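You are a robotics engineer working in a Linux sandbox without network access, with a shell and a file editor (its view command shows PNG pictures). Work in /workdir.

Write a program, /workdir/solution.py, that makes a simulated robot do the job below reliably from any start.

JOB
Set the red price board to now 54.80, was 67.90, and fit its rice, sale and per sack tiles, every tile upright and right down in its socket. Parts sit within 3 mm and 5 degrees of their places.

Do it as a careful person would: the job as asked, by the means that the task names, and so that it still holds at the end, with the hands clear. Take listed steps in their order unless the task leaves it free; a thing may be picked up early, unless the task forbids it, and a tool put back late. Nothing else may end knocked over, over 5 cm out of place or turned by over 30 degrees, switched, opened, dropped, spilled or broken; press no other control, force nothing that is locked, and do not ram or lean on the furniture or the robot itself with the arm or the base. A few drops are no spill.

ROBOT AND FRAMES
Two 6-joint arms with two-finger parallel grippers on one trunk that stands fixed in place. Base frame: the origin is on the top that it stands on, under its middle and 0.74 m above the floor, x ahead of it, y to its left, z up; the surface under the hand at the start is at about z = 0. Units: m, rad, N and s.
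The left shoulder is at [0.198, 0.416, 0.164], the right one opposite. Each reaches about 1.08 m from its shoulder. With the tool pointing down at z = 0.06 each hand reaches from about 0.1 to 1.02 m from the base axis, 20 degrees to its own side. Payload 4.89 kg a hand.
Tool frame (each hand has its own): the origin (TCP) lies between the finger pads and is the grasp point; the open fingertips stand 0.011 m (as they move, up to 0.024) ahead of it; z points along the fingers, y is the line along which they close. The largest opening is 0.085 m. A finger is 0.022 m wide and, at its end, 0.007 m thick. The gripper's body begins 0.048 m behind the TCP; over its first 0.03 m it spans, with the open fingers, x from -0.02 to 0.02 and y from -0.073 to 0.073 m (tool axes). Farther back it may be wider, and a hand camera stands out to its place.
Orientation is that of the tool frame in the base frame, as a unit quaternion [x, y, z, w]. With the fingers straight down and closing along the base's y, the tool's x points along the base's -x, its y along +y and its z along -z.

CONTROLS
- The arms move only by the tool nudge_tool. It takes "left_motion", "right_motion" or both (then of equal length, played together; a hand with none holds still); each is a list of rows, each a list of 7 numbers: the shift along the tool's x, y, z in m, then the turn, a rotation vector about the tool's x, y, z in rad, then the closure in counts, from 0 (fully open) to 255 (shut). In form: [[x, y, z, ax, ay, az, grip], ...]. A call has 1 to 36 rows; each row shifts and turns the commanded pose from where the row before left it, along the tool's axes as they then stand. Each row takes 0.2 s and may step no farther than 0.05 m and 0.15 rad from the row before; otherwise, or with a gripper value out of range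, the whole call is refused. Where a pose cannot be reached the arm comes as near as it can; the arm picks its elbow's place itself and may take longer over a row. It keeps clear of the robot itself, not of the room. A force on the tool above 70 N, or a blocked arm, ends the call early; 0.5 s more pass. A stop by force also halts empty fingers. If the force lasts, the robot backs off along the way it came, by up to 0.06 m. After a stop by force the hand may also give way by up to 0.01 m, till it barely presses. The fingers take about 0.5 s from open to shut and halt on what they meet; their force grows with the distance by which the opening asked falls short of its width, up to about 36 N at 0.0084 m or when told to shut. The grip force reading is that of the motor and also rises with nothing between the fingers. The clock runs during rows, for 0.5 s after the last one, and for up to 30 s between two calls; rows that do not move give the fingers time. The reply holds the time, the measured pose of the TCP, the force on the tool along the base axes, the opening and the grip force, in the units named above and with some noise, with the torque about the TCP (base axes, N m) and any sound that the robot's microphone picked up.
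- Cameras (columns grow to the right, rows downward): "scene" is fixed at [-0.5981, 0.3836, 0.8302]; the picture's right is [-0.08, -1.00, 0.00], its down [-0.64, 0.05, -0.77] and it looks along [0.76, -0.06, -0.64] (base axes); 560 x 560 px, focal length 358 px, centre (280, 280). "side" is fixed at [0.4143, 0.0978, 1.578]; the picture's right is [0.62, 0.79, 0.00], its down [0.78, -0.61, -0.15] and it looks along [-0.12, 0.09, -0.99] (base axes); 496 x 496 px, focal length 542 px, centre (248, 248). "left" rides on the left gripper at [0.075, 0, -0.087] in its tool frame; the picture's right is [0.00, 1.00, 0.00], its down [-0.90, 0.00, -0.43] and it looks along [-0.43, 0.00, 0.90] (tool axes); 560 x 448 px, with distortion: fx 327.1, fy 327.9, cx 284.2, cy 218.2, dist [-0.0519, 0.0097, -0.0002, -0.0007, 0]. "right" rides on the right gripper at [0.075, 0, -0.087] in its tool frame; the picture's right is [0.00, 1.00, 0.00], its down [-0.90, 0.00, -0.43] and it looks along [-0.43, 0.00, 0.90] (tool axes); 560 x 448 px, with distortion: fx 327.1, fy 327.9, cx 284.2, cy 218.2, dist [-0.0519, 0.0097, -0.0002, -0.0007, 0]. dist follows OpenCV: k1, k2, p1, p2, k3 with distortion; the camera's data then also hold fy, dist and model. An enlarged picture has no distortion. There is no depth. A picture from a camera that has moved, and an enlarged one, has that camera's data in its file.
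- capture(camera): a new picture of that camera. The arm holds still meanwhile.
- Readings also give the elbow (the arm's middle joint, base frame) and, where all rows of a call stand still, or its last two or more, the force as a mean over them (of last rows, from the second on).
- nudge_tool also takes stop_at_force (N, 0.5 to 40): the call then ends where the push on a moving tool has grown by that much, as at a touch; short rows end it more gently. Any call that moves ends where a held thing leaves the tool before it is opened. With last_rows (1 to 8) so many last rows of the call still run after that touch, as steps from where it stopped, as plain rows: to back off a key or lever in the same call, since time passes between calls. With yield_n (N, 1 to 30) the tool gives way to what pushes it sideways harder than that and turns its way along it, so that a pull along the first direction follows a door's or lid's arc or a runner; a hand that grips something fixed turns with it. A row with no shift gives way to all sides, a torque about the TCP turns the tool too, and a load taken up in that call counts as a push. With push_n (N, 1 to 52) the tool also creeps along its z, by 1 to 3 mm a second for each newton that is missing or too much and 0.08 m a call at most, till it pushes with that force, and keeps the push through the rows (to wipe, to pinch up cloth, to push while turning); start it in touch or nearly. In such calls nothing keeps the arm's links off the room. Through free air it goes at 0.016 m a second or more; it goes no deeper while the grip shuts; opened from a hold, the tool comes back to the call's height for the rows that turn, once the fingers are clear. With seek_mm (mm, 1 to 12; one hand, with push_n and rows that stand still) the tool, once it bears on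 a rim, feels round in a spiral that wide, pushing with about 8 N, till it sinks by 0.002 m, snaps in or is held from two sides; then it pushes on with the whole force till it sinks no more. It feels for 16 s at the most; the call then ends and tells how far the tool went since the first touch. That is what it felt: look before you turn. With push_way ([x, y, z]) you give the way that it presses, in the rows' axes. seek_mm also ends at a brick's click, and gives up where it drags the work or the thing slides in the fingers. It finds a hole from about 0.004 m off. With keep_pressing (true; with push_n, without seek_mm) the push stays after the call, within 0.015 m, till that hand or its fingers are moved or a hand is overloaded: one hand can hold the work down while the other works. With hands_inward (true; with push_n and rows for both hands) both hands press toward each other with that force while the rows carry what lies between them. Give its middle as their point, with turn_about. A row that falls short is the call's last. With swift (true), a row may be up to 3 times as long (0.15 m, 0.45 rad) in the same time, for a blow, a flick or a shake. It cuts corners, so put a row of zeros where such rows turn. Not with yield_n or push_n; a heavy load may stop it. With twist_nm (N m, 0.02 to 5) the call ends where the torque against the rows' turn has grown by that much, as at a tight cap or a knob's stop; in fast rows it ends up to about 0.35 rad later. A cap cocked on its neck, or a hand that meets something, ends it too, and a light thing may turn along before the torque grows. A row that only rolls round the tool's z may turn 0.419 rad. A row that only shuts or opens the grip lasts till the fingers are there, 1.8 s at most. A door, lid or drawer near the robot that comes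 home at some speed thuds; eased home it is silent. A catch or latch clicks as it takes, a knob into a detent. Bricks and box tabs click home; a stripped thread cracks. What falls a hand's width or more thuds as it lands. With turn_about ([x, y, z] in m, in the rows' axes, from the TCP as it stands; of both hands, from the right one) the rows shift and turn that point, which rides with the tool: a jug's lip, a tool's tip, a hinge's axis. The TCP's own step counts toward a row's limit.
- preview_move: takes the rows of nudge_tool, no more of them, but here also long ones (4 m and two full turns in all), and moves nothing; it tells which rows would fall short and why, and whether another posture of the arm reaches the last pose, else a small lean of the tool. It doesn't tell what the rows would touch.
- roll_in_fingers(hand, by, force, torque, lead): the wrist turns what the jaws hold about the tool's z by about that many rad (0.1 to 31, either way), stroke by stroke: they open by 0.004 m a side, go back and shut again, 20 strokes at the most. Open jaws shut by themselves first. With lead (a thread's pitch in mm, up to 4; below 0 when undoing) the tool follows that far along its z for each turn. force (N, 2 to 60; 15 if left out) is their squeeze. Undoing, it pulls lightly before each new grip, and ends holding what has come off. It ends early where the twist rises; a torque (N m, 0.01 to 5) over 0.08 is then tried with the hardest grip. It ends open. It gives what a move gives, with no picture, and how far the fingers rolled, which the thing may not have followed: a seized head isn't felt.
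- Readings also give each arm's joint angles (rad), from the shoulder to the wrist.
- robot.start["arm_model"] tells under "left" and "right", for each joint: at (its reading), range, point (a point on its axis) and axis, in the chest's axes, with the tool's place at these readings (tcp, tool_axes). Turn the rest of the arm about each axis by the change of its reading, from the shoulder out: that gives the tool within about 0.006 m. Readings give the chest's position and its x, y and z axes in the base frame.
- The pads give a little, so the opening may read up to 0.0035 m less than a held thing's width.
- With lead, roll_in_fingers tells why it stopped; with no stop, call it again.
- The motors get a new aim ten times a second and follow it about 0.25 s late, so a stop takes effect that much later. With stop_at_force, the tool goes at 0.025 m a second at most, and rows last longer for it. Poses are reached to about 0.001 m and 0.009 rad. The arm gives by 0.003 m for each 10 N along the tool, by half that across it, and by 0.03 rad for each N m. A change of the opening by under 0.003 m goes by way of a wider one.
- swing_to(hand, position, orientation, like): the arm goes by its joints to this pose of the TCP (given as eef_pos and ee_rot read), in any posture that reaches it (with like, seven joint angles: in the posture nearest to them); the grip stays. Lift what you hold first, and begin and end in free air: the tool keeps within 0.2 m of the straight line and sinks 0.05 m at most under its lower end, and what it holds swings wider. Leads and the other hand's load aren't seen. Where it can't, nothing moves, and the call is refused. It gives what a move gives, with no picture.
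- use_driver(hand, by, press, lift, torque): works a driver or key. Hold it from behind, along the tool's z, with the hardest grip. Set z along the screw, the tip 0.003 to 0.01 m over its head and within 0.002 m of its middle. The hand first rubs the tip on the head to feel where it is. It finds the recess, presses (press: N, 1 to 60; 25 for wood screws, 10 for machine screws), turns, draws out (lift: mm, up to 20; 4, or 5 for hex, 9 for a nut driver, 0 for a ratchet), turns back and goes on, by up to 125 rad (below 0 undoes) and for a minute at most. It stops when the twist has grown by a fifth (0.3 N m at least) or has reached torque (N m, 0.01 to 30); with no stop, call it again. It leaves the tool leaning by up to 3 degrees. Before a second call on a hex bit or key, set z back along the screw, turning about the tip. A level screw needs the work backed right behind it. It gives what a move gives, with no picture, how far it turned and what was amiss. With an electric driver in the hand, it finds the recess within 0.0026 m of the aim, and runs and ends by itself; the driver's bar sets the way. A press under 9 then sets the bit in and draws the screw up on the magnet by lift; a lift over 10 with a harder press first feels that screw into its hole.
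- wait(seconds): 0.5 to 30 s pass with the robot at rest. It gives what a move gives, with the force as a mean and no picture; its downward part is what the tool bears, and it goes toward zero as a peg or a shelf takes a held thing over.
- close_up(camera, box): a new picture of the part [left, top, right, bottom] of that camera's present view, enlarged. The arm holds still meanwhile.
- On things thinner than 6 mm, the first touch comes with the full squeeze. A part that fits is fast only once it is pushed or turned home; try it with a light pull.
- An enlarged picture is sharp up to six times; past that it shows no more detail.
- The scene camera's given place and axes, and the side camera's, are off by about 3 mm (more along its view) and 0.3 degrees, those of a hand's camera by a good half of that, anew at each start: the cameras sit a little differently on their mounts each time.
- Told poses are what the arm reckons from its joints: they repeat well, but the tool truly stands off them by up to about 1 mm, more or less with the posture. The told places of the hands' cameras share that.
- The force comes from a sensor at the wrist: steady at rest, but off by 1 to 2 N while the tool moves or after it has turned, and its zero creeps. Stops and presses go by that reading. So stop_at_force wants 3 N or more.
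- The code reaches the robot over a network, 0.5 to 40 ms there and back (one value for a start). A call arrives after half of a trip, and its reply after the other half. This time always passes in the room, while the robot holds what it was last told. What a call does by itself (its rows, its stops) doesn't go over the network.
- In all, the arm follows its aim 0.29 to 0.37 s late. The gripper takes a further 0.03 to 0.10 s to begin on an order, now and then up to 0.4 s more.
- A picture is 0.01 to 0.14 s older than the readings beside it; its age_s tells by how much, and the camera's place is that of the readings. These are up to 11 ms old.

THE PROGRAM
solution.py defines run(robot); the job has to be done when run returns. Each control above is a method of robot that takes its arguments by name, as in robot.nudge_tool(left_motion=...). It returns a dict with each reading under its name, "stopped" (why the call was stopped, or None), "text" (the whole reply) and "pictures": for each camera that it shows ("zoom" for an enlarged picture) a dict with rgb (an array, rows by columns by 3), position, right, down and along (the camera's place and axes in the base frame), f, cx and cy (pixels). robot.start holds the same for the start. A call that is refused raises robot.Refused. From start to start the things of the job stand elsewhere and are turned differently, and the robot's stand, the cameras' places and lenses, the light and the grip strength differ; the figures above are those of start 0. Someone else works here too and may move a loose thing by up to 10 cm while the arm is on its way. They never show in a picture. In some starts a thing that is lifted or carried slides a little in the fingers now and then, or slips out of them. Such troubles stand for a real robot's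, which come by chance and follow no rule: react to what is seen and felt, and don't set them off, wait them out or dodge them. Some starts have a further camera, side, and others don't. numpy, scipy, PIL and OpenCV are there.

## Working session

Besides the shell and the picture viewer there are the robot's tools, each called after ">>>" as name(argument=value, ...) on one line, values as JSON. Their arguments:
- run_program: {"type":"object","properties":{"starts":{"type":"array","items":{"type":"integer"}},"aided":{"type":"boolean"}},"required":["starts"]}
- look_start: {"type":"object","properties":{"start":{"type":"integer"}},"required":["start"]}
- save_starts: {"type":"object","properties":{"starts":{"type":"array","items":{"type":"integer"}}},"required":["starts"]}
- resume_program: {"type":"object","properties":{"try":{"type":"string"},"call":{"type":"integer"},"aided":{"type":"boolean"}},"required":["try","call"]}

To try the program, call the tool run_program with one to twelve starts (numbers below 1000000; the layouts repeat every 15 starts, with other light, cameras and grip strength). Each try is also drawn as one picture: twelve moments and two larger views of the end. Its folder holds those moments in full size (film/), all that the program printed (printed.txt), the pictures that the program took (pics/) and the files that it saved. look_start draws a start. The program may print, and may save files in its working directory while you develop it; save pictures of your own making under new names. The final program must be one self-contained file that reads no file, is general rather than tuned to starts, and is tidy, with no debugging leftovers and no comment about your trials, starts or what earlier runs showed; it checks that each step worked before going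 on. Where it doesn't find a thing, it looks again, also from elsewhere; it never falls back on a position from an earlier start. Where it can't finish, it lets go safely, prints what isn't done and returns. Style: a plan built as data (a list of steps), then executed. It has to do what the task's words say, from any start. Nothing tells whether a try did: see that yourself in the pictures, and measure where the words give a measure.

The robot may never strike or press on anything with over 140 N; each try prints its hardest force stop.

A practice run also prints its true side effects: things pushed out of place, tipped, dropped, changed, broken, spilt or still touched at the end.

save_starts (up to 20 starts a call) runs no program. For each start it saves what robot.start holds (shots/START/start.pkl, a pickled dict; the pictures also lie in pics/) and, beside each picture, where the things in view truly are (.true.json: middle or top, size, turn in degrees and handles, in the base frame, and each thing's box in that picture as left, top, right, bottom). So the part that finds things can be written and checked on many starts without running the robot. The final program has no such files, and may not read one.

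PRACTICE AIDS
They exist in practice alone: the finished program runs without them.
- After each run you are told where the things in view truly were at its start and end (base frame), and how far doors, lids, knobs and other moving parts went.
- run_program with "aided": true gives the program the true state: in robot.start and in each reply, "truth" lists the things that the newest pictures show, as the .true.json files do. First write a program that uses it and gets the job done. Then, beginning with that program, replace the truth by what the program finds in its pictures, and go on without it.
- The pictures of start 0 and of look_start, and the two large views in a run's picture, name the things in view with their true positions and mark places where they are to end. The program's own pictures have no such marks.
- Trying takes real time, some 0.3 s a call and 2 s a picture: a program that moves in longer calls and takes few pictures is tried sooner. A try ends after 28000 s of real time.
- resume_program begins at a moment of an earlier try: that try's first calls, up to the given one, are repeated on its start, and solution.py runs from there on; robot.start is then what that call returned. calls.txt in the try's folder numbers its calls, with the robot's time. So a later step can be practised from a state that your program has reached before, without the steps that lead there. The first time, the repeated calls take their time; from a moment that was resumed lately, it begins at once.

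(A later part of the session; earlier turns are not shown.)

```bash
cd /workdir && cat src/3_vision.py
```

```text
# ---------------------------------------------------------------------------------------------------
# Seeing
# ---------------------------------------------------------------------------------------------------

FAINT_MATCH, SURE_MATCH = 0.75, 0.88


class View:
    """A picture with its camera. `mount` is how the camera sits off the place that is told."""

    def __init__(self, picture, mount, balance):
        axes = np.column_stack([picture["right"], picture["down"], picture["along"]])
        self.told = frame(Rotation.from_matrix(axes).as_matrix(), picture["position"])
        self.pose = self.told @ mount
        self.focal = np.array([picture["f"], picture.get("fy", picture["f"])])
        self.centre = np.array([picture["cx"], picture["cy"]]) - 0.5
        self.radial = np.asarray(picture.get("dist", (0, 0)))[:2]
        self.rgb = np.float32(np.asarray(picture["rgb"]) * balance)

    def project(self, points):
        local = place(inv(self.pose), points)
        flat = np.clip(local[..., :2] / np.maximum(local[..., 2:], 1e-6), -2, 2)
        square = dot(flat, flat)[..., None]
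        return flat * (1 + square * (self.radial[0] + square * self.radial[1])) * self.focal + self.centre

    def sample(self, points, blur=0.0):
        """The colours at some points; NaN outside the picture."""
        pixels = np.float32(self.project(points))
        colours = cv2.remap(blurred(self.rgb, blur), pixels.reshape(len(pixels), -1, 2), None, cv2.INTER_LINEAR,
                            borderValue=(np.nan,) * 3)
        return colours.reshape(*pixels.shape[:-1], 3)

    def pixel_size(self, point):
        return norm(point - self.pose[:3, 3]) / self.focal[0]

    def flattened(self, plane, shape, cell):
        """The plane round a pose as seen from straight above, in (rows, columns) square cells."""
        rows, columns = np.indices(shape)
        points = place(plane, cell_points(rows, columns, shape, cell))
        return self.sample(points, blur=min(4.0, 0.4 * cell / self.pixel_size(plane[:3, 3])))

    def brightness(self, plane, shape, cell):
        return np.nan_to_num(self.flattened(plane, shape, cell)[..., 1])

    def span(self, plane, limit=0.55):
        """Lower and upper corner of the part of a plane that the picture shows, in its frame."""
        camera = inv(plane) @ self.pose
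        height, width = self.rgb.shape[:2]
        rays = (lattice((0, width), (0, height), (1,)) - [*self.centre, 0]) / [*self.focal, 1]
        rays = rays @ camera[:3, :3].T
        away = np.clip(rays[:, :2] * camera[2, 3] / np.maximum(-rays[:, 2:], 1e-3), -limit, limit)
        return camera[:2, 3] + away.min(axis=0), camera[:2, 3] + away.max(axis=0)


def cell_points(rows, columns, shape, cell):
    x, y = (columns - (shape[1] - 1) / 2) * cell, ((shape[0] - 1) / 2 - rows) * cell
    return np.stack([x, y, 0 * x], axis=-1)


def blurred(image, blur):
    return cv2.GaussianBlur(image, (0, 0), blur) if blur > 0.3 else image


def hue_of(rgb):
    logs = np.log(np.asarray(rgb, np.float32) + 6)
    return logs - logs.mean(axis=-1, keepdims=True)


def colour_names(rgb):
    """The palette's name for each colour, with 'dark' for grey things and '' for what isn't seen."""
    hues, swatches = hue_of(np.nan_to_num(rgb)), hue_of([colour for _, colour in PALETTE])
    nearest = np.argmin(dot(swatches, swatches) - 2 * hues @ swatches.T, axis=-1)
    names = np.array([name for name, _ in PALETTE])[nearest]
    darkest = np.select([names == "white", names == "table"], [62, 45], 22)
    names[rgb.max(axis=-1) < darkest] = "dark"
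    names[np.isnan(rgb[..., 1])] = ""
    return names


def colour_balance(views):
    """Gains for red, green and blue that give the table its colour in the palette."""
    table = np.array(PALETTE[0][1])
    colours = np.vstack([cv2.resize(view.rgb, (70, 56), interpolation=cv2.INTER_AREA).reshape(-1, 3)
                         for view in views])
    hues = hue_of(colours)
    guesses = hues[(norm(hues - hue_of(table), axis=1) < 0.25) & (colours[:, 1] > np.median(colours[:, 1]))]
    support = max((norm(hues - guess, axis=1) < 0.04 for guess in guesses[::50]), key=colours[:, 1].dot)
    return table / np.median(colours[support], axis=0)


@lru_cache(maxsize=None)
def face_picture(tile, cell):
    """A tile's print as bright (above 0) or dark (below 0) marks, and a mask of its face."""
    fine = 0.1
    width, height = (round(side / MM / fine) for side in tile.kind.size)
    ink, face = np.zeros((height, width), np.float32), np.ones((height, width), np.float32)
    if tile.mark in LETTERING:
        pitch, drawing = LETTERING[tile.mark]
        dots = np.float32([[DOT_SHADES.index(sign) for sign in line] for line in drawing.split()])
        dots = cv2.resize(dots / dots.max(), None, fx=pitch / fine, fy=pitch / fine)
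        top, left = (height - dots.shape[0]) // 2, (width - dots.shape[1]) // 2
        ink[top:top + dots.shape[0], left:left + dots.shape[1]] = dots
    else:
        def pixels(points):
            return np.int32(np.round(16 * (points * [1, -1] + [(width - 1) / 2, (height - 1) / 2])))
        scale = width * MM / LARGE.size[0]
        strokes = [pixels(np.array(line) * scale + [0, DIGIT_RISE * height]) for line in STROKES[tile.mark]]
        cv2.polylines(ink, strokes, False, -1, round(STROKE_WIDTH * scale), shift=4)
        cv2.fillPoly(ink, [pixels(np.array(UNDERLINE) * [width, height])], -1, shift=4)
    if tile.kind.is_round:
        face = cv2.circle(0 * face, (width // 2, height // 2), width // 2, 1, -1)
    size = tuple(round(side / cell) for side in tile.kind.size)
    return tuple(cv2.resize(image, size, interpolation=cv2.INTER_AREA) for image in (ink, face))


@lru_cache(maxsize=None)
def print_bank(kind):
    """Angles, normalised prints (mark, angle, cell), masks (angle, cell) and the side of a patch."""
    side = 2 * int((kind.size[0] if kind.is_round else np.hypot(*kind.size)) / kind.grain / 2) + 1
    angles = np.arange(0, 360, 4 if kind == LONG else 6)

    def turned(image, angle):
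        middle = (np.array(image.shape[::-1]) - 1) / 2
        warp = cv2.getRotationMatrix2D(tuple(middle), float(angle), 1)
        warp[:, 2] += side // 2 - middle
        return cv2.GaussianBlur(cv2.warpAffine(image, warp, (side, side)), (0, 0), 1.2,
                                borderType=cv2.BORDER_CONSTANT).ravel()

    faces = [face_picture(Tile(kind, mark), kind.grain) for mark in kind.marks]
    masks = np.float32([turned(faces[0][1], angle) > 0.93 for angle in angles])
    prints = np.float32([[turned(ink, angle) for angle in angles] for ink, _ in faces])
    prints = (prints - (dot(prints, masks) / masks.sum(axis=1))[..., None]) * masks
    return angles * DEG, prints / norm(prints, axis=-1, keepdims=True), masks, side


@dataclass
class Sighting:
    tile: Tile
    pose: np.ndarray
    match: float


def print_candidates(view, kind, plane, least=0.6):
    """Places in a plane that look like faces of this kind, each with its best readings."""
    angles, prints, masks, side = print_bank(kind)
    low, high = view.span(plane)
    plane = plane @ shift(*(low + high) / 2)
    shape = tuple(np.maximum(np.int32((high - low)[::-1] / (2 * kind.grain)), 1))
    own = np.float32(np.isin(colour_names(view.flattened(plane, shape, 2 * kind.grain)), kind.colours))
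    blobs, _ = ndimage.label(ndimage.uniform_filter(own, int(0.45 * min(kind.size) / kind.grain)) > 0.3)
    found = []
    for number, box in enumerate(ndimage.find_objects(blobs), 1):
        rows, columns = np.nonzero(blobs[box] == number)
        if len(rows) > 6000:
            continue
        middle = [(part.start + part.stop - 1) / 2 for part in box]
        local = plane @ shift(*cell_points(*np.array(middle), shape, 2 * kind.grain))
        extent = tuple(2 * (part.stop - part.start - 1) + side for part in box)
        grey = blurred(view.brightness(local, extent, kind.grain), 1)
        patches = np.lib.stride_tricks.sliding_window_view(grey, (side, side))[2 * rows, 2 * columns]
        patches = patches.reshape(len(rows), -1)
        spread = patches ** 2 @ masks.T - (patches @ masks.T) ** 2 / masks.sum(axis=1)
        scores = (patches @ prints.reshape(-1, side * side).T).reshape(len(rows), -1, len(angles))
        scores /= np.sqrt(np.maximum(spread, 0) + 4 * masks.sum(axis=1))[:, None]
        points = cell_points(2 * rows + side // 2, 2 * columns + side // 2, extent, kind.grain)
        best = scores.max(axis=(1, 2))
        while best.max() > least:
            near = (norm(points - points[best.argmax()], axis=1) < 0.8 * min(kind.size)) & (best > 0)
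            rivals, readings = scores[near], []
            while len(readings) < 3 and rivals.max() > best.max() - 0.2:
                at, mark, angle = np.unravel_index(rivals.argmax(), rivals.shape)
                pose = local @ shift(*points[near][at]) @ turn(z=angles[angle])
                readings.append(Sighting(Tile(kind, kind.marks[mark]), pose, rivals.max()))
                rivals[:, mark, np.abs(wrapped(angles - angles[angle])) < 30 * DEG] = -1
            found.append(readings)
            best[near] = -1
    return found


def inner_print(tile, cell):
    """A tile's print without the rim of its face."""
    ink = face_picture(tile, cell)[0]
    rim = np.int32(np.array((11.5, 5.5) if tile.kind.is_round else (2, 2)) * MM / cell)
    return ink[rim[0]:-rim[0], rim[1]:-rim[1]].copy()


def best_warp(pattern, picture, motion):
    """How well a pattern can be laid on the middle of a picture, and the 3 x 3 warp that does it."""
    warp = np.eye(3, dtype=np.float32)
    warp[:2, 2] = np.subtract(picture.shape, pattern.shape)[::-1] / 2
    rows = 3 if motion == cv2.MOTION_HOMOGRAPHY else 2
    criteria = (cv2.TERM_CRITERIA_COUNT | cv2.TERM_CRITERIA_EPS, 40, 1e-5)
    try:
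        match, warp[:rows] = cv2.findTransformECC(pattern, picture, warp[:rows].copy(), motion, criteria)
    except cv2.error:
        match = 0.0
    return match, warp


def aligned_print(view, tile, pose):
    """Slide and turn a tile's print in its plane until it lies best on the picture."""
    cell = tile.kind.grain / 2
    ink = inner_print(tile, cell)
    grey = view.brightness(pose, np.add(ink.shape, 24), cell)
    match, warp = best_warp(ink, grey, cv2.MOTION_EUCLIDEAN)
    column, row, _ = warp @ [(ink.shape[1] - 1) / 2, (ink.shape[0] - 1) / 2, 1]
    change = shift(*cell_points(row, column, grey.shape, cell)) @ turn(z=np.arctan2(warp[0, 1], warp[0, 0]))
    return Sighting(tile, pose @ change, match)


def read_tiles(view, kind, plane):
    """The tiles of a kind whose faces lie in a plane."""
    best = [max((aligned_print(view, one.tile, one.pose) for one in readings), key=lambda one: one.match)
            for readings in print_candidates(view, kind, plane)]
    return [one for one in best if one.match > FAINT_MATCH]


def tiles_in(view, board):
    """All tiles in a picture that lie face up on the table or on the board."""
    def is_over_board(pose):
        eye, point = place(inv(board), [view.pose[:3, 3], pose[:3, 3]])
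        hit = eye + (point - eye) * (eye[2] - THICKNESS / 2) / (eye[2] - point[2])
        return box_distance(hit[:2], BOARD_SIZE) < 0

    levels = ((shift(z=THICKNESS), False), (board @ shift(z=THICKNESS - SOCKET_DEPTH / 2), True))
    return [one for (plane, on_board), kind in product(levels, KINDS) for one in read_tiles(view, kind, plane)
            if is_over_board(one.pose) == on_board]


@dataclass
class Edges:
    """Edges found in a picture: rays in the camera's frame, with the model's points and normals."""
    rays: np.ndarray
    points: np.ndarray
    normals: np.ndarray

    def misses(self, camera):
        """How far each ray passes outside its edge, with the camera's pose in the model's frame."""
        rays = self.rays @ camera[:3, :3].T
        eye = camera[:3, 3] - self.points
        return dot(eye - rays * eye[:, 2:] / rays[:, 2:], self.normals)


def find_edges(view, pose, points, normals, reach, signal):
    """Search along each normal for the first clear rise of `signal`, a function of the colours."""
    pixel = view.pixel_size(pose[:3, 3])
    step, margin = max(pixel / 3, reach / 25), 8
    across = np.arange(-int(reach / step) - margin, int(reach / step) + margin + 1) * step
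    lines = points[:, None] + normals[:, None] * across[:, None]
    beside = np.cross(normals, [0, 0, 1])[:, None, None] * np.linspace(-MM, MM, 5)[:, None]
    colours = view.sample(place(pose, lines[:, :, None] + beside)).mean(axis=2)
    seen = np.isfinite(colours).all(axis=(1, 2))
    rise = ndimage.gaussian_filter1d(signal(np.nan_to_num(colours)), 2.5, axis=1, order=1)
    before, here, after = (rise[:, margin + k:k - margin] for k in (-1, 0, 1))
    peaks = (here > before) & (here >= after) & (here > np.maximum(0.45 * here.max(axis=1), 0.4)[:, None])
    kept = np.nonzero(seen & peaks.any(axis=1))[0]
    at = kept, peaks[kept].argmax(axis=1)
    between = 0.5 * (after[at] - before[at]) / (2 * here[at] - before[at] - after[at])
    hits = points[kept] + normals[kept] * (across[at[1] + margin] + between * step)[:, None]
    return Edges(place(inv(view.pose) @ pose, hits), points[kept], normals[kept])


def robust_fit(misses, guess, doubt, tolerance):
    """The numbers that bring most `misses` within the tolerance; each is 0 give or take its doubt."""
    scaled = guess / doubt
    for _ in range(5):
        now = misses(scaled * doubt)
        slopes = np.column_stack([(misses((scaled + nudge) * doubt) - now) / 1e-3
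                                  for nudge in 1e-3 * np.eye(len(doubt))])
        weighted = slopes.T / (tolerance ** 2 + now ** 2) / 4
        scaled = scaled - np.linalg.solve(weighted @ slopes + np.eye(len(doubt)), weighted @ now + scaled)
    return scaled * doubt


def print_contrast(view, tile, pose, shape, cell):
    """How much each cell round a tile's face stands out as ink, whatever shadows lie on it."""
    grey = blurred(view.brightness(pose, shape, cell), 1) + 2
    brush = cv2.getStructuringElement(cv2.MORPH_ELLIPSE, (2 * int(5 * MM / cell) + 1,) * 2)
    ground = cv2.morphologyEx(grey, cv2.MORPH_OPEN if tile.mark in LETTERING else cv2.MORPH_CLOSE, brush)
    return np.float32(np.abs(grey / ground - 1))


def located_print(view, tile, pose, reach=20 * MM):
    """The place near a pose where a tile's print lies best without being turned."""
    cell = tile.kind.grain / 2
    ink = np.abs(inner_print(tile, cell))
    seen = np.minimum(print_contrast(view, tile, pose, np.add(ink.shape, 2 * int(reach / cell)), cell), 0.5)
    scores = cv2.matchTemplate(blurred(seen, 1.5), blurred(ink, 1.5), cv2.TM_CCOEFF_NORMED)
    best = cell_points(*np.unravel_index(scores.argmax(), scores.shape), scores.shape, cell)
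    return Sighting(tile, pose @ shift(*best), scores.max())


def fit_tile(view, tile, guess, doubt):
    """A tile's pose in space from the size and the perspective of its print."""
    cell, change, border = tile.kind.grain / 4, np.zeros(6), 14
    ink = np.abs(inner_print(tile, cell))
    shape = np.add(ink.shape, 2 * border)
    probes = lattice((0.15, 0.5, 0.85), (0.15, 0.5, 0.85), (1,)) * [ink.shape[1], ink.shape[0], 1]
    probes, normals = np.tile(probes, (2, 1)), np.repeat(np.eye(3)[:2], len(probes), axis=0)
    points = cell_points(probes[:, 1], probes[:, 0], ink.shape, cell)
    for blur in (4, 2, 1.5):
        pose = guess @ moved_by(change)
        contrast = print_contrast(view, tile, pose, shape, cell)
        full = np.percentile(contrast[border:-border, border:-border], 92) + 0.01
        seen = np.float32(np.clip(2 * contrast / full - 0.45, 0, 1))
        match, warp = best_warp(blurred(ink, blur), blurred(seen, blur), cv2.MOTION_HOMOGRAPHY)
        if match < 0.5:
            break
        columns, rows, depths = warp @ probes.T
        hits = cell_points(rows / depths, columns / depths, shape, cell)
        edges = Edges(place(inv(view.pose) @ pose, hits), points, normals)
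        change = robust_fit(lambda step: edges.misses(inv(guess @ moved_by(step)) @ view.pose),
                            change, doubt, 0.04 * MM)
    return Sighting(tile, guess @ moved_by(change), match)


def measure_tile(view, tile, expected, doubt):
    """The pose of a tile that is about where it is expected, or None."""
    for yaw in (0, 15, -15, 30, -30):
        guess = located_print(view, tile, expected @ turn(z=yaw * DEG))
        fitted = fit_tile(view, tile, guess.pose, doubt)
        DEBUG("  fit", expected, fitted.pose, guess.match, fitted.match)
        if fitted.match > SURE_MATCH:
            return fitted.pose
    return None


def sits_at(views, tile, seat):
    """Do the lines of sight to a tile's upright print, from two or more sides, meet at its seat?"""
    sightings = [(aligned_print(view, tile, seat), view) for view in views]
    lines = [place(inv(seat), [one.pose[:3, 3], view.pose[:3, 3]]) for one, view in sightings
             if one.match > FAINT_MATCH and is_near(seat, one.pose, 5 * MM, 4 * DEG)]
    if len(lines) < 2:
        return False
    slopes = np.array([(eye - hit)[:2] / eye[2] for hit, eye in lines])
    system = np.c_[np.tile(np.eye(2), (len(lines), 1)), -slopes.ravel()]
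    x, y, height = np.linalg.lstsq(system, np.ravel([hit[:2] for hit, _ in lines]), rcond=None)[0]
    DEBUG("sits", tile, len(lines), np.array([x, y, height]) / MM)
    return np.hypot(x, y) < 2.5 * MM and abs(height) < 1.8 * MM


def socket_outline(tile):
    points, normals = outline(np.array(tile.kind.size) + 2 * SOCKET_PLAY, tile.kind.is_round)
    return points + np.array([*SOCKETS[tile], 0]) * MM, normals


def board_edges(view, board, empty, reach):
    """The rims of the empty sockets and the border of the board; the normals point onto its face."""
    border, outward = outline(BOARD_SIZE, spacing=4 * MM)
    points, normals = (np.vstack(part) for part in zip((border, -outward), *map(socket_outline, empty)))
    is_border = (np.arange(len(points)) < len(border))[:, None]

    def signal(rgb):
        is_red = (rgb[..., 0] > 1.25 * rgb[..., 1]) & (rgb[..., 2] + 6 > 0.7 * rgb[..., 1])
        in_sight = is_red[:, -1:] & (is_border | (is_red.mean(axis=1, keepdims=True) > 0.9))
        return in_sight * np.where(is_border, rgb[..., 0] - rgb[..., 1], rgb[..., 0])

    return find_edges(view, board, points, normals, reach, signal)


def fit_socket(view, board, empty, tile):
    """The board's pose as one picture shows it, and the share of a socket's rim that was found."""
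    doubt = np.array([3 * MM, 3 * MM, 0.6 * MM, 0.15 * DEG, 0.15 * DEG, 1 * DEG])
    level = board @ turn(x=-BOARD_SLOPE)
    change = np.zeros(6)

    def board_after(step):
        return level @ moved_by(step) @ turn(x=BOARD_SLOPE)

    for reach in (4 * MM, 2 * MM, 1 * MM):
        edges = board_edges(view, board_after(change), empty, reach)

        def misses(step):
            return edges.misses(inv(board_after(step)) @ view.pose)

        change = robust_fit(misses, change, doubt, reach / 6)
    rim = box_distance(edges.points[:, :2] - np.array(SOCKETS[tile]) * MM, tile.kind.size) < 2 * MM
    found = np.sum(rim & (np.abs(misses(change)) < 0.8 * MM))
    return board_after(change), found / len(socket_outline(tile)[0])


def spot_board(views):
    """The rough pose of the board from the red in some pictures, or None."""
    plane, shape, cell = shift(0.3, 0.4, BOARD_HEIGHT), (240, 200), 6 * MM
    names = np.array([colour_names(view.flattened(plane, shape, cell)) for view in views])
    share = (names == "red").sum(axis=0) / (np.isin(names, ("red", "table")).sum(axis=0) + 0.5)
    is_table = np.float32((names == "table").any(axis=0))
    likeness = ndimage.uniform_filter(share, 40) * ndimage.uniform_filter(is_table, 80)
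    if likeness.max() < 0.1:
        return None
    x, y, _ = place(plane, cell_points(*np.unravel_index(likeness.argmax(), shape), shape, cell))
    border, outward = outline(BOARD_SIZE, spacing=25 * MM)
    probes = np.vstack([border + outward * away * MM for away in (-20, -8, -3, 3, 8, 20)])
    signs = np.repeat([1, 1, 1, -1, -1, -1], len(border))
    votes = [np.float32(part == "red") - np.float32(part == "table")
             for part in (colour_names(view.rgb) for view in views)]
    best = np.array([x, y, 0])
    for step, yaws in ((12 * MM, np.arange(0, 360, 8)), (4 * MM, np.arange(-9, 10, 3)),
                       (1.5 * MM, np.arange(-3, 4))):
        trials = best + lattice(np.arange(-3, 4) * step, np.arange(-3, 4) * step, yaws * DEG)
        points = np.array([place(board_at(*trial), probes) for trial in trials])
        score = sum(cv2.remap(vote, np.float32(view.project(points)), None, cv2.INTER_LINEAR) @ signs
                    for view, vote in zip(views, votes))
        best = trials[score.argmax()]
    return board_at(*best)


def fit_board_and_mount(views, rough, empty):
    """The board's pose and the camera's mount that suit pictures from several sides, and how well."""
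    doubt = np.array([20 * MM, 20 * MM, 5 * DEG, 2 * MM, 2 * MM, 3 * MM, 0.3 * DEG, 0.3 * DEG, 0.3 * DEG])
    values = np.zeros(9)

    def poses(numbers):
        return board_at(*numbers[:3] + [*rough[:2, 3], yaw_of(rough)]), moved_by(numbers[3:])

    for reach in np.array([9, 7, 4, 2.5, 1.5]) * MM:
        board, mount = poses(values)
        for view in views:
            view.pose = view.told @ mount
        found = [board_edges(view, board, empty, reach) for view in views]

        def misses(numbers):
            board, mount = poses(numbers)
            return np.concatenate([edges.misses(inv(board) @ view.told @ mount)
                                   for view, edges in zip(views, found)])

        values = robust_fit(misses, values, doubt, reach / 4)
    expected = len(outline(BOARD_SIZE, spacing=4 * MM)[0]) + sum(len(socket_outline(t)[0]) for t in empty)
    return *poses(values), np.sum(np.abs(misses(values)) < 0.8 * MM) / (expected * len(views))
```

```bash
cd /workdir && cat src/4_plan.py src/5_act.py
```

```text
# ---------------------------------------------------------------------------------------------------
# The left arm's reach and the room it has
# ---------------------------------------------------------------------------------------------------

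UP = np.array([0.0, 0.0, 1.0])
DOWNWARD = turn(x=np.pi)
CAMERA = shift(0.075, 0, -0.087) @ turn(y=-25.5 * DEG) @ turn(z=90 * DEG)
SHOULDER = np.array([0.06, 0.42, 0.164])
UPPER_ARM, FOREARM, WRIST_OFFSET, WRIST_LINK, HAND_LENGTH = 0.425, 0.392, 0.134, 0.1, 0.242
JOINTS_LOW = np.array([-2.92, -1.60, 0.25, -1.10, 0.30, -3.01])
JOINTS_HIGH = np.array([2.92, 1.90, 2.83, 4.70, 2.84, 3.01])
FULL_GAP = 85 * MM
FINGER_WIDTH, FINGER_THICKNESS = 22 * MM, 8 * MM
CLUTTER_HEIGHT = 30 * MM

# The right arm's resting place and its side of the table.
RIGHT_REST = shift(0.42, -0.64, 0.35) @ turn(y=np.pi)
RIGHT_SIDE = -0.25

# Capsules (end, end, radius) round the left arm's foot and base, the camera mast and the resting right
# arm, and the distance that the arm keeps from them and from its own links.
FOOT = [(0.06 + x, 0.42 + y, 0.055) for x, y in arc(0, 0, 0.054, 0.054, 7, 367)[4::4]]
FIXTURES = (
    *((ball, ball + MM * UP, 0.032) for ball in FOOT),
    ((0.06, 0.42, 0.0), (0.06, 0.42, 0.016), 0.060), ((0.06, 0.42, 0.064), (0.06, 0.42, 0.176), 0.072),
    ((0.0, 0.0, 0.0), (0.0, 0.0, 0.03), 0.052), ((0.04, 0.0, 0.06), (-0.07, 0.0, 0.12), 0.028),
    ((0.0, 0.0, 0.1), (-0.16, 0.0, 0.8), 0.018), ((0.17, -0.33, 0.16), (0.10, -0.26, 0.58), 0.07),
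)
SELF_CLEARANCE = 18 * MM


def fingertip(gap):
    """How far the fingertips stand ahead of the tool's origin."""
    return np.interp(gap / MM, (0, 18, 35, 48, 58, 72, 85), (23.7, 24, 22.9, 20.9, 19.1, 15.5, 10.6)) * MM


def finger_points(gaps):
    """Points on both fingers in the tool's frame, for each gap."""
    points = lattice(np.linspace(-0.5, 0.5, 4) * FINGER_WIDTH, (0, FINGER_THICKNESS), (0, -8 * MM, -20 * MM))
    points = points + np.c_[0 * gaps, gaps / 2, fingertip(gaps)][:, None]
    return np.concatenate([points, points * [1, -1, 1]], axis=1)


def carried(poses, points):
    """Where points that ride with the tool are, for each of its poses."""
    return points @ poses[:, :3, :3].transpose(0, 2, 1) + poses[:, None, :3, 3]


def clearance(balls, radii, capsules):
    """For each row of balls, their least distance from some capsules."""
    return np.min([segment_distance(balls, begin, end) - radius - radii for begin, end, radius in capsules],
                  axis=(0, 2))


class Postures:
    """The left arm at a number of tool poses: its angles, balls that cover it and the room to spare
    between it and the robot, which is below zero where it can't stand so."""

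    def __init__(self, poses, gaps):
        gaps = np.broadcast_to(gaps, len(poses))
        across, closing, along, origin = poses[:, :3].transpose(2, 0, 1)
        hand = origin - HAND_LENGTH * along
        x, y, _ = (hand - SHOULDER).T
        offset = WRIST_OFFSET / np.maximum(np.hypot(x, y), WRIST_OFFSET)
        heading = np.arctan2(y, x) + np.arcsin(offset)
        ahead = np.c_[np.cos(heading), np.sin(heading), 0 * heading]
        side = np.cross(ahead, UP)
        link = np.cross(side, along)
        link /= norm(link, axis=1, keepdims=True) + 1e-9
        wrist = hand - WRIST_LINK * link - WRIST_OFFSET * side
        out, up = dot(wrist - SHOULDER, ahead), wrist[:, 2] - SHOULDER[2]
        bend = np.arccos(np.clip(
            (out ** 2 + up ** 2 - UPPER_ARM ** 2 - FOREARM ** 2) / (2 * UPPER_ARM * FOREARM), -1, 1))
        lean = np.arctan2(out, up) - np.arctan2(FOREARM * np.sin(bend), UPPER_ARM + FOREARM * np.cos(bend))
        elbow = SHOULDER + UPPER_ARM * (np.sin(lean)[:, None] * ahead + np.cos(lean)[:, None] * UP)
        pitch = lean + bend + np.arctan2(link[:, 2], dot(link, ahead))
        self.angles = np.c_[wrapped(-heading), lean, bend, wrapped(pitch - 1.8) + 1.8,
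                            np.arccos(np.clip(dot(along, side), -1, 1)),
                            np.arctan2(dot(across, np.cross(along, link)), -dot(across, link))]

        def tool(x, y, z):
            return origin + x * across + np.reshape(y, (-1, 1)) * closing + np.reshape(z, (-1, 1)) * along

        parts = (
            (wrist - 0.021 * side, hand - WRIST_LINK * link, 0.042, 6),
            (hand - WRIST_LINK * link, hand + 0.01 * link, 0.042, 5),
            (tool(0, 0, -0.261), tool(0, 0, -0.19), 0.040, 4),
            (tool(0, 0, -0.17), tool(0, 0, -0.10), 0.045, 4),
            (tool(0, -0.048, -0.08), tool(0, 0.048, -0.08), 0.021, 5),
            (tool(0, 0.052, -0.07), tool(0, gaps / 2 + 0.016, -0.025), 0.015, 4),
            (tool(0, -0.052, -0.07), tool(0, -gaps / 2 - 0.016, -0.025), 0.015, 4),
            (tool(-0.045, 0, -0.12), tool(0.081, 0, -0.1), 0.017, 2),
            (elbow, wrist, 0.054, 12),
        )
        self.balls = np.concatenate([np.linspace(a, b, count, axis=1) for a, b, _, count in parts], axis=1)
        self.radii = np.concatenate([[radius] * count for _, _, radius, count in parts])
        self.fingers = carried(poses, finger_points(gaps))
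        guards = [(tool(0, sign * y, z), radius) for sign in (-1, 1) for y, z, radius in (
            (gaps / 2 + 0.001, fingertip(gaps) - 0.011, 0.017), (gaps / 2 + 0.017, fingertip(gaps) - 0.06, 0.024),
            (0.046, -0.077, 0.027), (0.005, -0.1, 0.053))]
        balls = np.concatenate([np.stack([ball for ball, _ in guards], axis=1), self.balls], axis=1)
        radii = np.r_[[radius for _, radius in guards], self.radii] + SELF_CLEARANCE
        side, elbow, beyond_forearm = side[:, None], elbow[:, None], slice(-parts[-1][3])
        upper_arm = ((SHOULDER + 0.038 * side, SHOULDER + 0.138 * side, 0.052),
                     (SHOULDER + 0.134 * side, SHOULDER + 0.138 * side, 0.068),
                     (SHOULDER + 0.138 * side, elbow + 0.138 * side, 0.056),
                     (elbow + 0.027 * side, elbow + 0.157 * side, 0.065))
        in_range = (offset < 0.9) & np.all((self.angles > JOINTS_LOW) & (self.angles < JOINTS_HIGH), axis=1)
        self.spare = np.minimum(clearance(balls, radii, FIXTURES),
                                clearance(balls[:, beyond_forearm], radii[beyond_forearm], upper_arm))
        self.spare[~in_range] = -1


def tile_points(kind):
    """Points on the edges of a tile, in its frame."""
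    rim = outline(kind.size, kind.is_round, spacing=15 * MM)[0]
    return np.vstack([rim, rim - THICKNESS * UP])


def tile_distance(points, kind, pose):
    local = place(shift(z=THICKNESS / 2) @ inv(pose), points)
    if kind.is_round:
        local = np.stack([norm(local[..., :2], axis=-1), 0 * local[..., 1], local[..., 2]], axis=-1)
    return box_distance(local, (*kind.size, THICKNESS))


class Room:
    """What has been seen: the board, the tiles, the bare table and its far edge, where a wall stands."""
    PLANE, SHAPE, CELL = shift(0.35, 0.4), (320, 220), 5 * MM

    def __init__(self):
        self.board = None
        self.tiles, self.lost_at = {}, {}
        self.cells = place(self.PLANE, cell_points(*np.indices(self.SHAPE), self.SHAPE, self.CELL))
        self.bare = np.zeros(self.SHAPE, bool)
        self.far_edge = 0.6

    def note_table(self, view):
        self.bare |= ndimage.binary_opening(
            colour_names(view.flattened(self.PLANE, self.SHAPE, self.CELL)) == "table", iterations=2)
        self.far_edge = np.max(self.cells[0, self.bare.sum(axis=0) > 30, 0] - 15 * MM, initial=self.far_edge)

    def note(self, tile, pose):
        """Take in where a tile is, in place of whatever was believed to lie there."""
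        self.tiles = {other: old for other, old in self.tiles.items() if norm((old - pose)[:3, 3]) > 12 * MM}
        self.tiles[tile] = pose

    def lose(self, tile, pose):
        self.tiles.pop(tile, None)
        self.lost_at[tile] = pose[:3, 3] * [1, 1, 0]

    def without(self, tile):
        room = copy(self)
        room.tiles = {other: pose for other, pose in self.tiles.items() if other != tile}
        return room

    def distance(self, points):
        """How far each point is from the board and from the tiles."""
        distance = np.full(points.shape[:-1], np.inf)
        low = points[..., 2] < 0.22
        if low.any() and self.board is not None:
            near = points[low]
            distance[low] = np.min(
                [box_distance(place(shift(z=0.05) @ inv(self.board), near), (*BOARD_SIZE, 0.1))]
                + [tile_distance(near, tile.kind, pose) for tile, pose in self.tiles.items()], axis=0)
        return distance

    def allows(self, poses, gaps, margin, load=None, floor=2 * MM):
        """For each tool pose: can the arm stand there, with fingers and load a margin clear of things?"""
        poses = np.reshape(poses, (-1, 4, 4))
        arm, margin = Postures(poses, gaps), np.broadcast_to(margin, len(poses))
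        x, y, z = arm.balls.transpose(2, 0, 1)
        inside = (x + arm.radii < self.far_edge) & (y - arm.radii > RIGHT_SIDE) & (z - arm.radii > 10 * MM)
        fine = (arm.spare > np.minimum(margin, 3 * MM + margin / 3)) & inside.all(axis=1)
        points = arm.fingers
        if load is not None:
            points = np.concatenate([points, carried(poses, load)], axis=1)
            fine &= clearance(points, 0, FIXTURES) > 8 * MM
        fine &= np.all((points[..., 2] > floor) & (points[..., 0] < self.far_edge), axis=1)
        body = self.distance(arm.balls[fine]) - arm.radii - 2 * MM
        fine[fine] = np.hstack([self.distance(points[fine]), body]).min(axis=1) > margin[fine]
        return fine

    def free_spots(self, kind, near):
        """Places on the bare table with room for a tile and the fingers, the nearest first."""
        needed = norm(kind.size) / 2 + 20 * MM
        spots = self.cells[::6, ::6][ndimage.distance_transform_edt(self.bare)[::6, ::6] * self.CELL > needed]
        spots = spots[self.distance(spots + THICKNESS * UP) > needed]
        return spots[np.argsort(norm(spots - near, axis=1))]


# ---------------------------------------------------------------------------------------------------
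# Choosing routes, looks and grips
# ---------------------------------------------------------------------------------------------------

# The tool's lean (degrees) and its offset from a tile's middle (shares of its length), the best first.
SEATING_LEANS = (20, 10, 28, 35, 0, 42, 48, 54, 60)
LONG_LEANS = (0, 10, -10, 20)
CARRYING_LEANS = (0, 15, -15, 30, -30, 40, 46, 54, -42)
OFFSETS = (0, -0.2, 0.2, -0.4, 0.4)
RELEASE_SLACK = 5 * MM
HOVER = 34 * MM


def sweep(start, goal, extra_turns, ring):
    """Poses from start to goal round the arm's foot, spinning about the vertical, by way of a ring."""
    ends = np.array([start[:3, 3], goal[:3, 3]]) - SHOULDER
    time = np.linspace(0, 1, 33)
    bulge = np.minimum(1, 4 * np.minimum(time, 1 - time)) if ring else 0
    progress = np.clip(1.5 * time - 0.25, 0, 1) if ring else time
    radius, azimuth, height = (np.interp(progress, (0, 1), pair) for pair in (
        norm(ends[:, :2], axis=1), np.arctan2(ends[:, 1], ends[:, 0]), ends[:, 2]))
    radius += bulge * (ring - radius)
    change = goal @ inv(start)
    spin = np.arctan2(change[1, 0] - change[0, 1], change[0, 0] + change[1, 1])
    spin -= np.copysign(2 * np.pi, spin) * extra_turns
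    tilt = step_between(start, turn(z=-spin) @ goal)[3:]
    path = np.array([turn(z=share * spin) @ start @ turn(*share * tilt) for share in progress])
    path[:, :3, 3] = SHOULDER + np.c_[radius * np.cos(azimuth), radius * np.sin(azimuth), height]
    return path


def clear_steps(room, path, gap, load, ends):
    """A path in short steps, and which of them are clear; the margin is narrow only near the ends."""
    steps = resampled(path, 12 * MM, 4 * DEG)[1:]
    away = np.min([norm(steps[:, :3, 3] - end[:3, 3], axis=1) for end in ends], axis=0)
    return steps, room.allows(steps, gap, np.minimum(3 * MM + 0.2 * away, 18 * MM), load, CLUTTER_HEIGHT)


def direct_routes(room, start, goal, gap, load):
    """Paths between two poses that stay low but clear of everything."""
    def is_clear(path):
        return clear_steps(room, path, gap, load, (start, goal))[1].all()

    if is_near(start, goal, 30 * MM, 20 * DEG) and is_clear([start, goal]):
        yield [start, goal]
    for ring, lowest, extra_turns in product((0, 0.33, 0.43), (0, 0.15), (0, 1, -1)):
        path = sweep(start, goal, extra_turns, ring)
        if np.abs(np.diff(Postures(path, gap).angles, axis=0)).max() > 2:
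            continue
        lifts, blocked = np.full(len(path), lowest, float), np.ones(len(path), bool)
        while blocked.any() and lifts.max() < lowest + 0.2:
            trial = [shift(z=lift) @ pose for lift, pose in zip(lifts[blocked], path[blocked])]
            blocked[blocked] = ~room.allows(trial, gap, 25 * MM, load, floor=CLUTTER_HEIGHT + 15 * MM)
            lifts[blocked] += 15 * MM
        lifts = np.max(lifts - 0.8 * norm(path[:, None, :3, 3] - path[:, :3, 3], axis=-1), axis=1)
        path = [start, *(shift(z=lift) @ pose for lift, pose in zip(lifts, path)), goal]
        if not blocked.any() and is_clear(path):
            yield path


def searched_routes(room, start, goal, gap, load):
    """Paths found by growing two trees, one from each end, towards random poses until they meet."""
    def joints(pose):
        return Postures(pose[None], gap).angles[0]

    def grow(tree, target):
        wanted = joints(target)
        branch = min(tree, key=lambda node: norm(node[0] - wanted))[1]
        steps, fine = clear_steps(room, [branch[-1], target], gap, load, (start, goal))
        reached = len(steps) if fine.all() else fine.argmin() - 1
        if reached > 0:
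            branch = [*branch, steps[reached - 1]]
            tree.append((joints(branch[-1]), branch))
        return branch

    def shortened(path):
        for last in range(len(path) - 1, 0, -1):
            if last == 1 or clear_steps(room, [path[0], path[last]], gap, load, (start, goal))[1].all():
                return [path[0], *shortened(path[last:])]
        return path

    random = np.random.default_rng(0)
    trees = [[(joints(end), [end])] for end in (start, goal)]
    for first in islice(cycle((0, 1)), 400):
        attitude = turn(*random.normal(0, (0.2, 0.2, 0))) @ turn(z=random.normal(0, 1.5)) @ (start, goal)[first]
        target = frame(attitude[:3, :3], random.uniform((-0.1, -0.1, 0.1), (0.6, 1.0, 0.25)))
        one = grow(trees[first], target)
        other = grow(trees[1 - first], one[-1])
        if is_near(one[-1], other[-1], MM, DEG):
            path = one + other[-2::-1]
            yield shortened(path[::-1] if first else path)


def routes(room, start, goal, gap, load=None):
    if room.allows(goal, gap, 3 * MM, load)[0]:
        yield from islice(direct_routes(room, start, goal, gap, load), 2)
        yield from islice(searched_routes(room, start, goal, gap, load), 2)


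def viewpoints(room, point, distance, side, slant):
    """Tool poses from which the camera looks at a point, first those from this side and at this slant."""
    bearing = 18 * DEG
    eye = turn(y=bearing) @ shift(*-CAMERA[:3, 3])
    choices = np.array(list(product((0, 15, -15), range(-150, 181, 30)))) * DEG
    choices = choices[np.argsort(np.abs(choices) @ [2.9, 1], kind="stable")]
    poses = np.array([shift(*point) @ turn(z=side + yaw) @ turn(y=slant + tilt) @ shift(z=distance)
                      @ DOWNWARD @ eye for tilt, yaw in choices])
    return poses[room.allows(poses, FULL_GAP, 25 * MM)]


@dataclass(frozen=True, eq=False)
class Grip:
    """The tool's pose in a tile's frame, its lean (degrees), the width held and the gap to come with."""
    hold: np.ndarray
    lean: float
    width: float
    opening: float


@lru_cache(maxsize=None)
def grips(kind, leans, bite, offsets):
    """Ways to take a tile by its sides with the fingers' lowest corner `bite` below its face."""
    found = []
    angles = range(0, 360, 15 if kind.is_round else 90)
    offsets = (0,) if kind.is_round else offsets
    for offset, slack, lean, angle in product(offsets, (10 * MM, 6 * MM), leans, angles):
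        width, length = kind.size if angle % 180 else kind.size[::-1]
        if width + slack < FULL_GAP:
            slant = np.sin(lean * DEG) * FINGER_WIDTH / 2
            tips = turn(z=angle * DEG) @ DOWNWARD @ shift(slant + offset * length, 0, bite - abs(slant))
            found.append(Grip(tips @ turn(y=lean * DEG) @ shift(z=-fingertip(width)), lean, width, width + slack))
    return found


def way_out(tool):
    """From a grip: the pose just above the tile, and the one farther back from which it is looked at."""
    return [shift(z=up * MM) @ tool @ shift(z=-back * MM) for up, back in ((13, 13), (32, 35))]


def usable(room, pose, candidates):
    """Those grips with which a tile can be taken up from a pose or laid down at it, cramped ones last."""
    if not candidates:
        return []
    tools = pose @ np.array([grip.hold for grip in candidates])
    gaps = np.array([grip.opening for grip in candidates])
    left = np.arange(len(candidates))
    for poses, margin in zip((tools, *way_out(tools)), (1 * MM, 1 * MM, 6 * MM)):
        left = left[room.allows(poses[left], gaps[left], margin)]
    spare = np.minimum(Postures(tools[left], gaps[left]).spare, 6 * MM)
    return [candidates[number] for number in left[np.argsort(-spare, kind="stable")]]


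def beside_socket(tile, board, grip):
    """Where a tile may be held so that the camera sees it together with its socket, the best first."""
    seat, size = seat_of(tile, board), np.array(tile.kind.size)
    ahead, uphill = -grip.hold[:2, 0] / norm(grip.hold[:2, 0]), np.array([0, 1])
    ways = [uphill] if tile.kind == LONG else [ahead, ahead + uphill / 2, uphill]
    return [seat @ shift(*way * (size + 24 * MM), HOVER) for way in ways]


def seating_grips(room, tile, refused=()):
    """The grips with which a tile can be put in and let go, if possible even when it sits askew."""
    leans = LONG_LEANS if tile.kind == LONG else SEATING_LEANS
    candidates = [grip for grip in grips(tile.kind, leans, 8 * MM, OFFSETS[:3])
                  if not any(is_near(grip.hold, other.hold, np.inf, DEG) for other in refused)]
    holds, widths = np.array([one.hold for one in candidates]), np.array([one.width for one in candidates])
    room, seat = room.without(tile), seat_of(tile, room.board)
    fine = room.allows(seat @ holds, widths + RELEASE_SLACK, 1 * MM)
    fine &= room.allows(seat @ shift(z=HOVER) @ holds, widths + RELEASE_SLACK, 4 * MM)
    safe = fine.copy()
    for height, skew in product((0, HOVER), np.vstack([np.eye(3), -np.eye(3)]) * 3 * DEG):
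        safe &= Postures(seat @ shift(z=height) @ turn(*skew) @ holds, widths).spare > 2 * MM
    found = list(compress(candidates, safe if safe.any() else fine))
    steepest = max(35, min((grip.lean for grip in found), default=0) + 7)
    return [grip for grip in found if grip.lean <= steepest]


def carrying_grips(kind):
    return [grip for bite in (12, 8, 6) for grip in grips(kind, CARRYING_LEANS, bite * MM, OFFSETS)]


def stopovers(room, kind, near, arriving, leaving):
    """Poses on the table that suit one of the arriving grips and one of the leaving grips."""
    for spot in islice(room.free_spots(kind, near), 40):
        poses = [shift(*spot[:2], THICKNESS) @ turn(z=yaw * DEG) for yaw in range(0, 360, 20)]
        onward = np.array([bool(usable(room, pose, leaving)) for pose in poses])
        for pose in compress(poses, onward & np.roll(onward, 1) & np.roll(onward, -1)):
            for grip in usable(room, pose, arriving)[:1]:
                yield grip, pose


# ---------------------------------------------------------------------------------------------------
# Moving the left hand
# ---------------------------------------------------------------------------------------------------

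ROWS_PER_CALL = 36


class Setback(Exception):
    """Something didn't go as planned."""


class NoRoute(Setback):
    """No clear way leads to a pose; nothing has moved."""


def measured_pose(reply, side):
    return frame(Rotation.from_quat(reply[side + "_ee_rot"]).as_matrix(), reply[side + "_eef_pos"])


def rows_along(path, gap):
    closure = float(np.clip(255 * (1 - gap / FULL_GAP), 0, 255))
    return [[*step_between(here, there).tolist(), closure] for here, there in zip(path, path[1:])]


class Hand:
    """The left hand, its camera and the tile that it holds."""

    def __init__(self, robot, room):
        self.robot, self.room = robot, room
        self.aim = self.pose = measured_pose(robot.start, "left")
        self.gap = self.asked_gap = robot.start["left_finger_gap"]
        self.mount, self.balance = np.eye(4), np.ones(3)
        self.finder = View(robot.start["pictures"]["left"], self.mount, self.balance)
        self.tile = self.grip = self.hold = None

    def follow(self, path, **options):
        """Run along a path that begins at the present aim; returns why it was stopped, or None."""
        for first in range(0, len(path) - 1, ROWS_PER_CALL):
            part = path[first:first + ROWS_PER_CALL + 1]
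            reply = self.robot.nudge_tool(left_motion=rows_along(part, self.asked_gap), **options)
            self.pose, self.gap = measured_pose(reply, "left"), reply["left_finger_gap"]
            # The arm settles within half a millimetre of its aim; a stop moves the aim to the arm.
            here, lag = self.pose[:3, 3], Rotation.from_matrix(part[-1][:3, :3] @ self.pose[:3, :3].T)
            self.aim = turn(*np.clip(lag.as_rotvec(), -0.005, 0.005)) @ self.pose
            self.aim[:3, 3] = np.clip(part[-1][:3, 3], here - 0.6 * MM, here + 0.6 * MM)
            if self.tile and self.gap < self.grip.width - 6 * MM:
                tile, self.tile = self.tile, None
                self.room.lose(tile, self.pose)
                raise Setback(f"the {tile} slipped out of the fingers")
            if reply["stopped"]:
                return reply["stopped"]
        return None

    def move(self, *poses, step=45 * MM):
        """Go through free air by way of some poses."""
        stopped = self.follow([*resampled([self.aim, *poses], step, 0.13, eased=True), poses[-1]])
        if stopped or not is_near(self.pose, poses[-1], 8 * MM, 3 * DEG):
            raise Setback(stopped or "the arm fell short")
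        if not is_near(self.aim, poses[-1], 0.6 * MM, 0.4 * DEG):
            self.follow([self.aim, poses[-1], poses[-1]])

    def preview(self, *poses):
        path = resampled([self.aim, *poses], 45 * MM, 0.13)
        path = path[np.linspace(0, len(path) - 1, min(len(path), ROWS_PER_CALL + 1)).astype(int)]
        return self.robot.preview_move(left_motion=rows_along(path, self.asked_gap))["text"]

    def can_follow(self, *poses):
        return "fall short" not in self.preview(*poses)

    def travel(self, goals, gap=None):
        """Go to the first of the goals that a clear route leads to."""
        self.asked_gap = gap or self.asked_gap
        load = place(inv(self.hold), tile_points(self.tile.kind)) if self.tile else None
        for goal in goals:
            for path in routes(self.room, self.aim, goal, gap or self.gap, load):
                if self.can_follow(*path[1:]):
                    return self.move(*path[1:])
                DEBUG("preview refused")
        raise NoRoute("there is no clear route")

    def lower(self, goal, step, force):
        """Creep to a pose; returns whether something was touched on the way."""
        return bool(self.follow(resampled([self.aim, goal], step, 0.02), stop_at_force=force))

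    def tile_pose(self):
        return self.pose @ inv(self.hold)

    def back_off(self):
        """Rise out from among the things, if the hand is down there."""
        if not self.room.allows(self.aim, self.gap, 12 * MM, floor=CLUTTER_HEIGHT + 10 * MM)[0]:
            self.follow(resampled([self.aim, *way_out(self.aim)], 15 * MM, 0.1))

    def set_gap(self, gap):
        self.asked_gap = gap
        self.follow([self.aim] * 4)

    def let_go(self, *way_out):
        self.tile = None
        self.set_gap(self.grip.width + RELEASE_SLACK)
        self.move(*way_out, step=15 * MM)

    def picture(self, points=None):
        """The camera's whole view, or an enlarged picture of the part of it round some points."""
        if points is None:
            return View(self.robot.capture(camera="left")["pictures"]["left"], self.mount, self.balance)
        self.finder.pose = self.pose @ CAMERA
        pixels = self.finder.project(points)
        size = np.array(self.finder.rgb.shape[1::-1])
        low = np.clip(pixels.min(axis=0), 0, size - 100)
        reply = self.robot.close_up(camera="left", box=np.r_[low, np.clip(pixels.max(axis=0), low + 100, size)].tolist())
        return View(reply["pictures"]["zoom"], self.mount, self.balance)

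    def face(self, point, distance, side, slant):
        """Bring the camera to look at a point from about this distance, side and slant."""
        self.travel((pose for scale in (1, 1.3, 1.7) for pose in
                     viewpoints(self.room, point, scale * distance, side, slant)[:3]), FULL_GAP)
```

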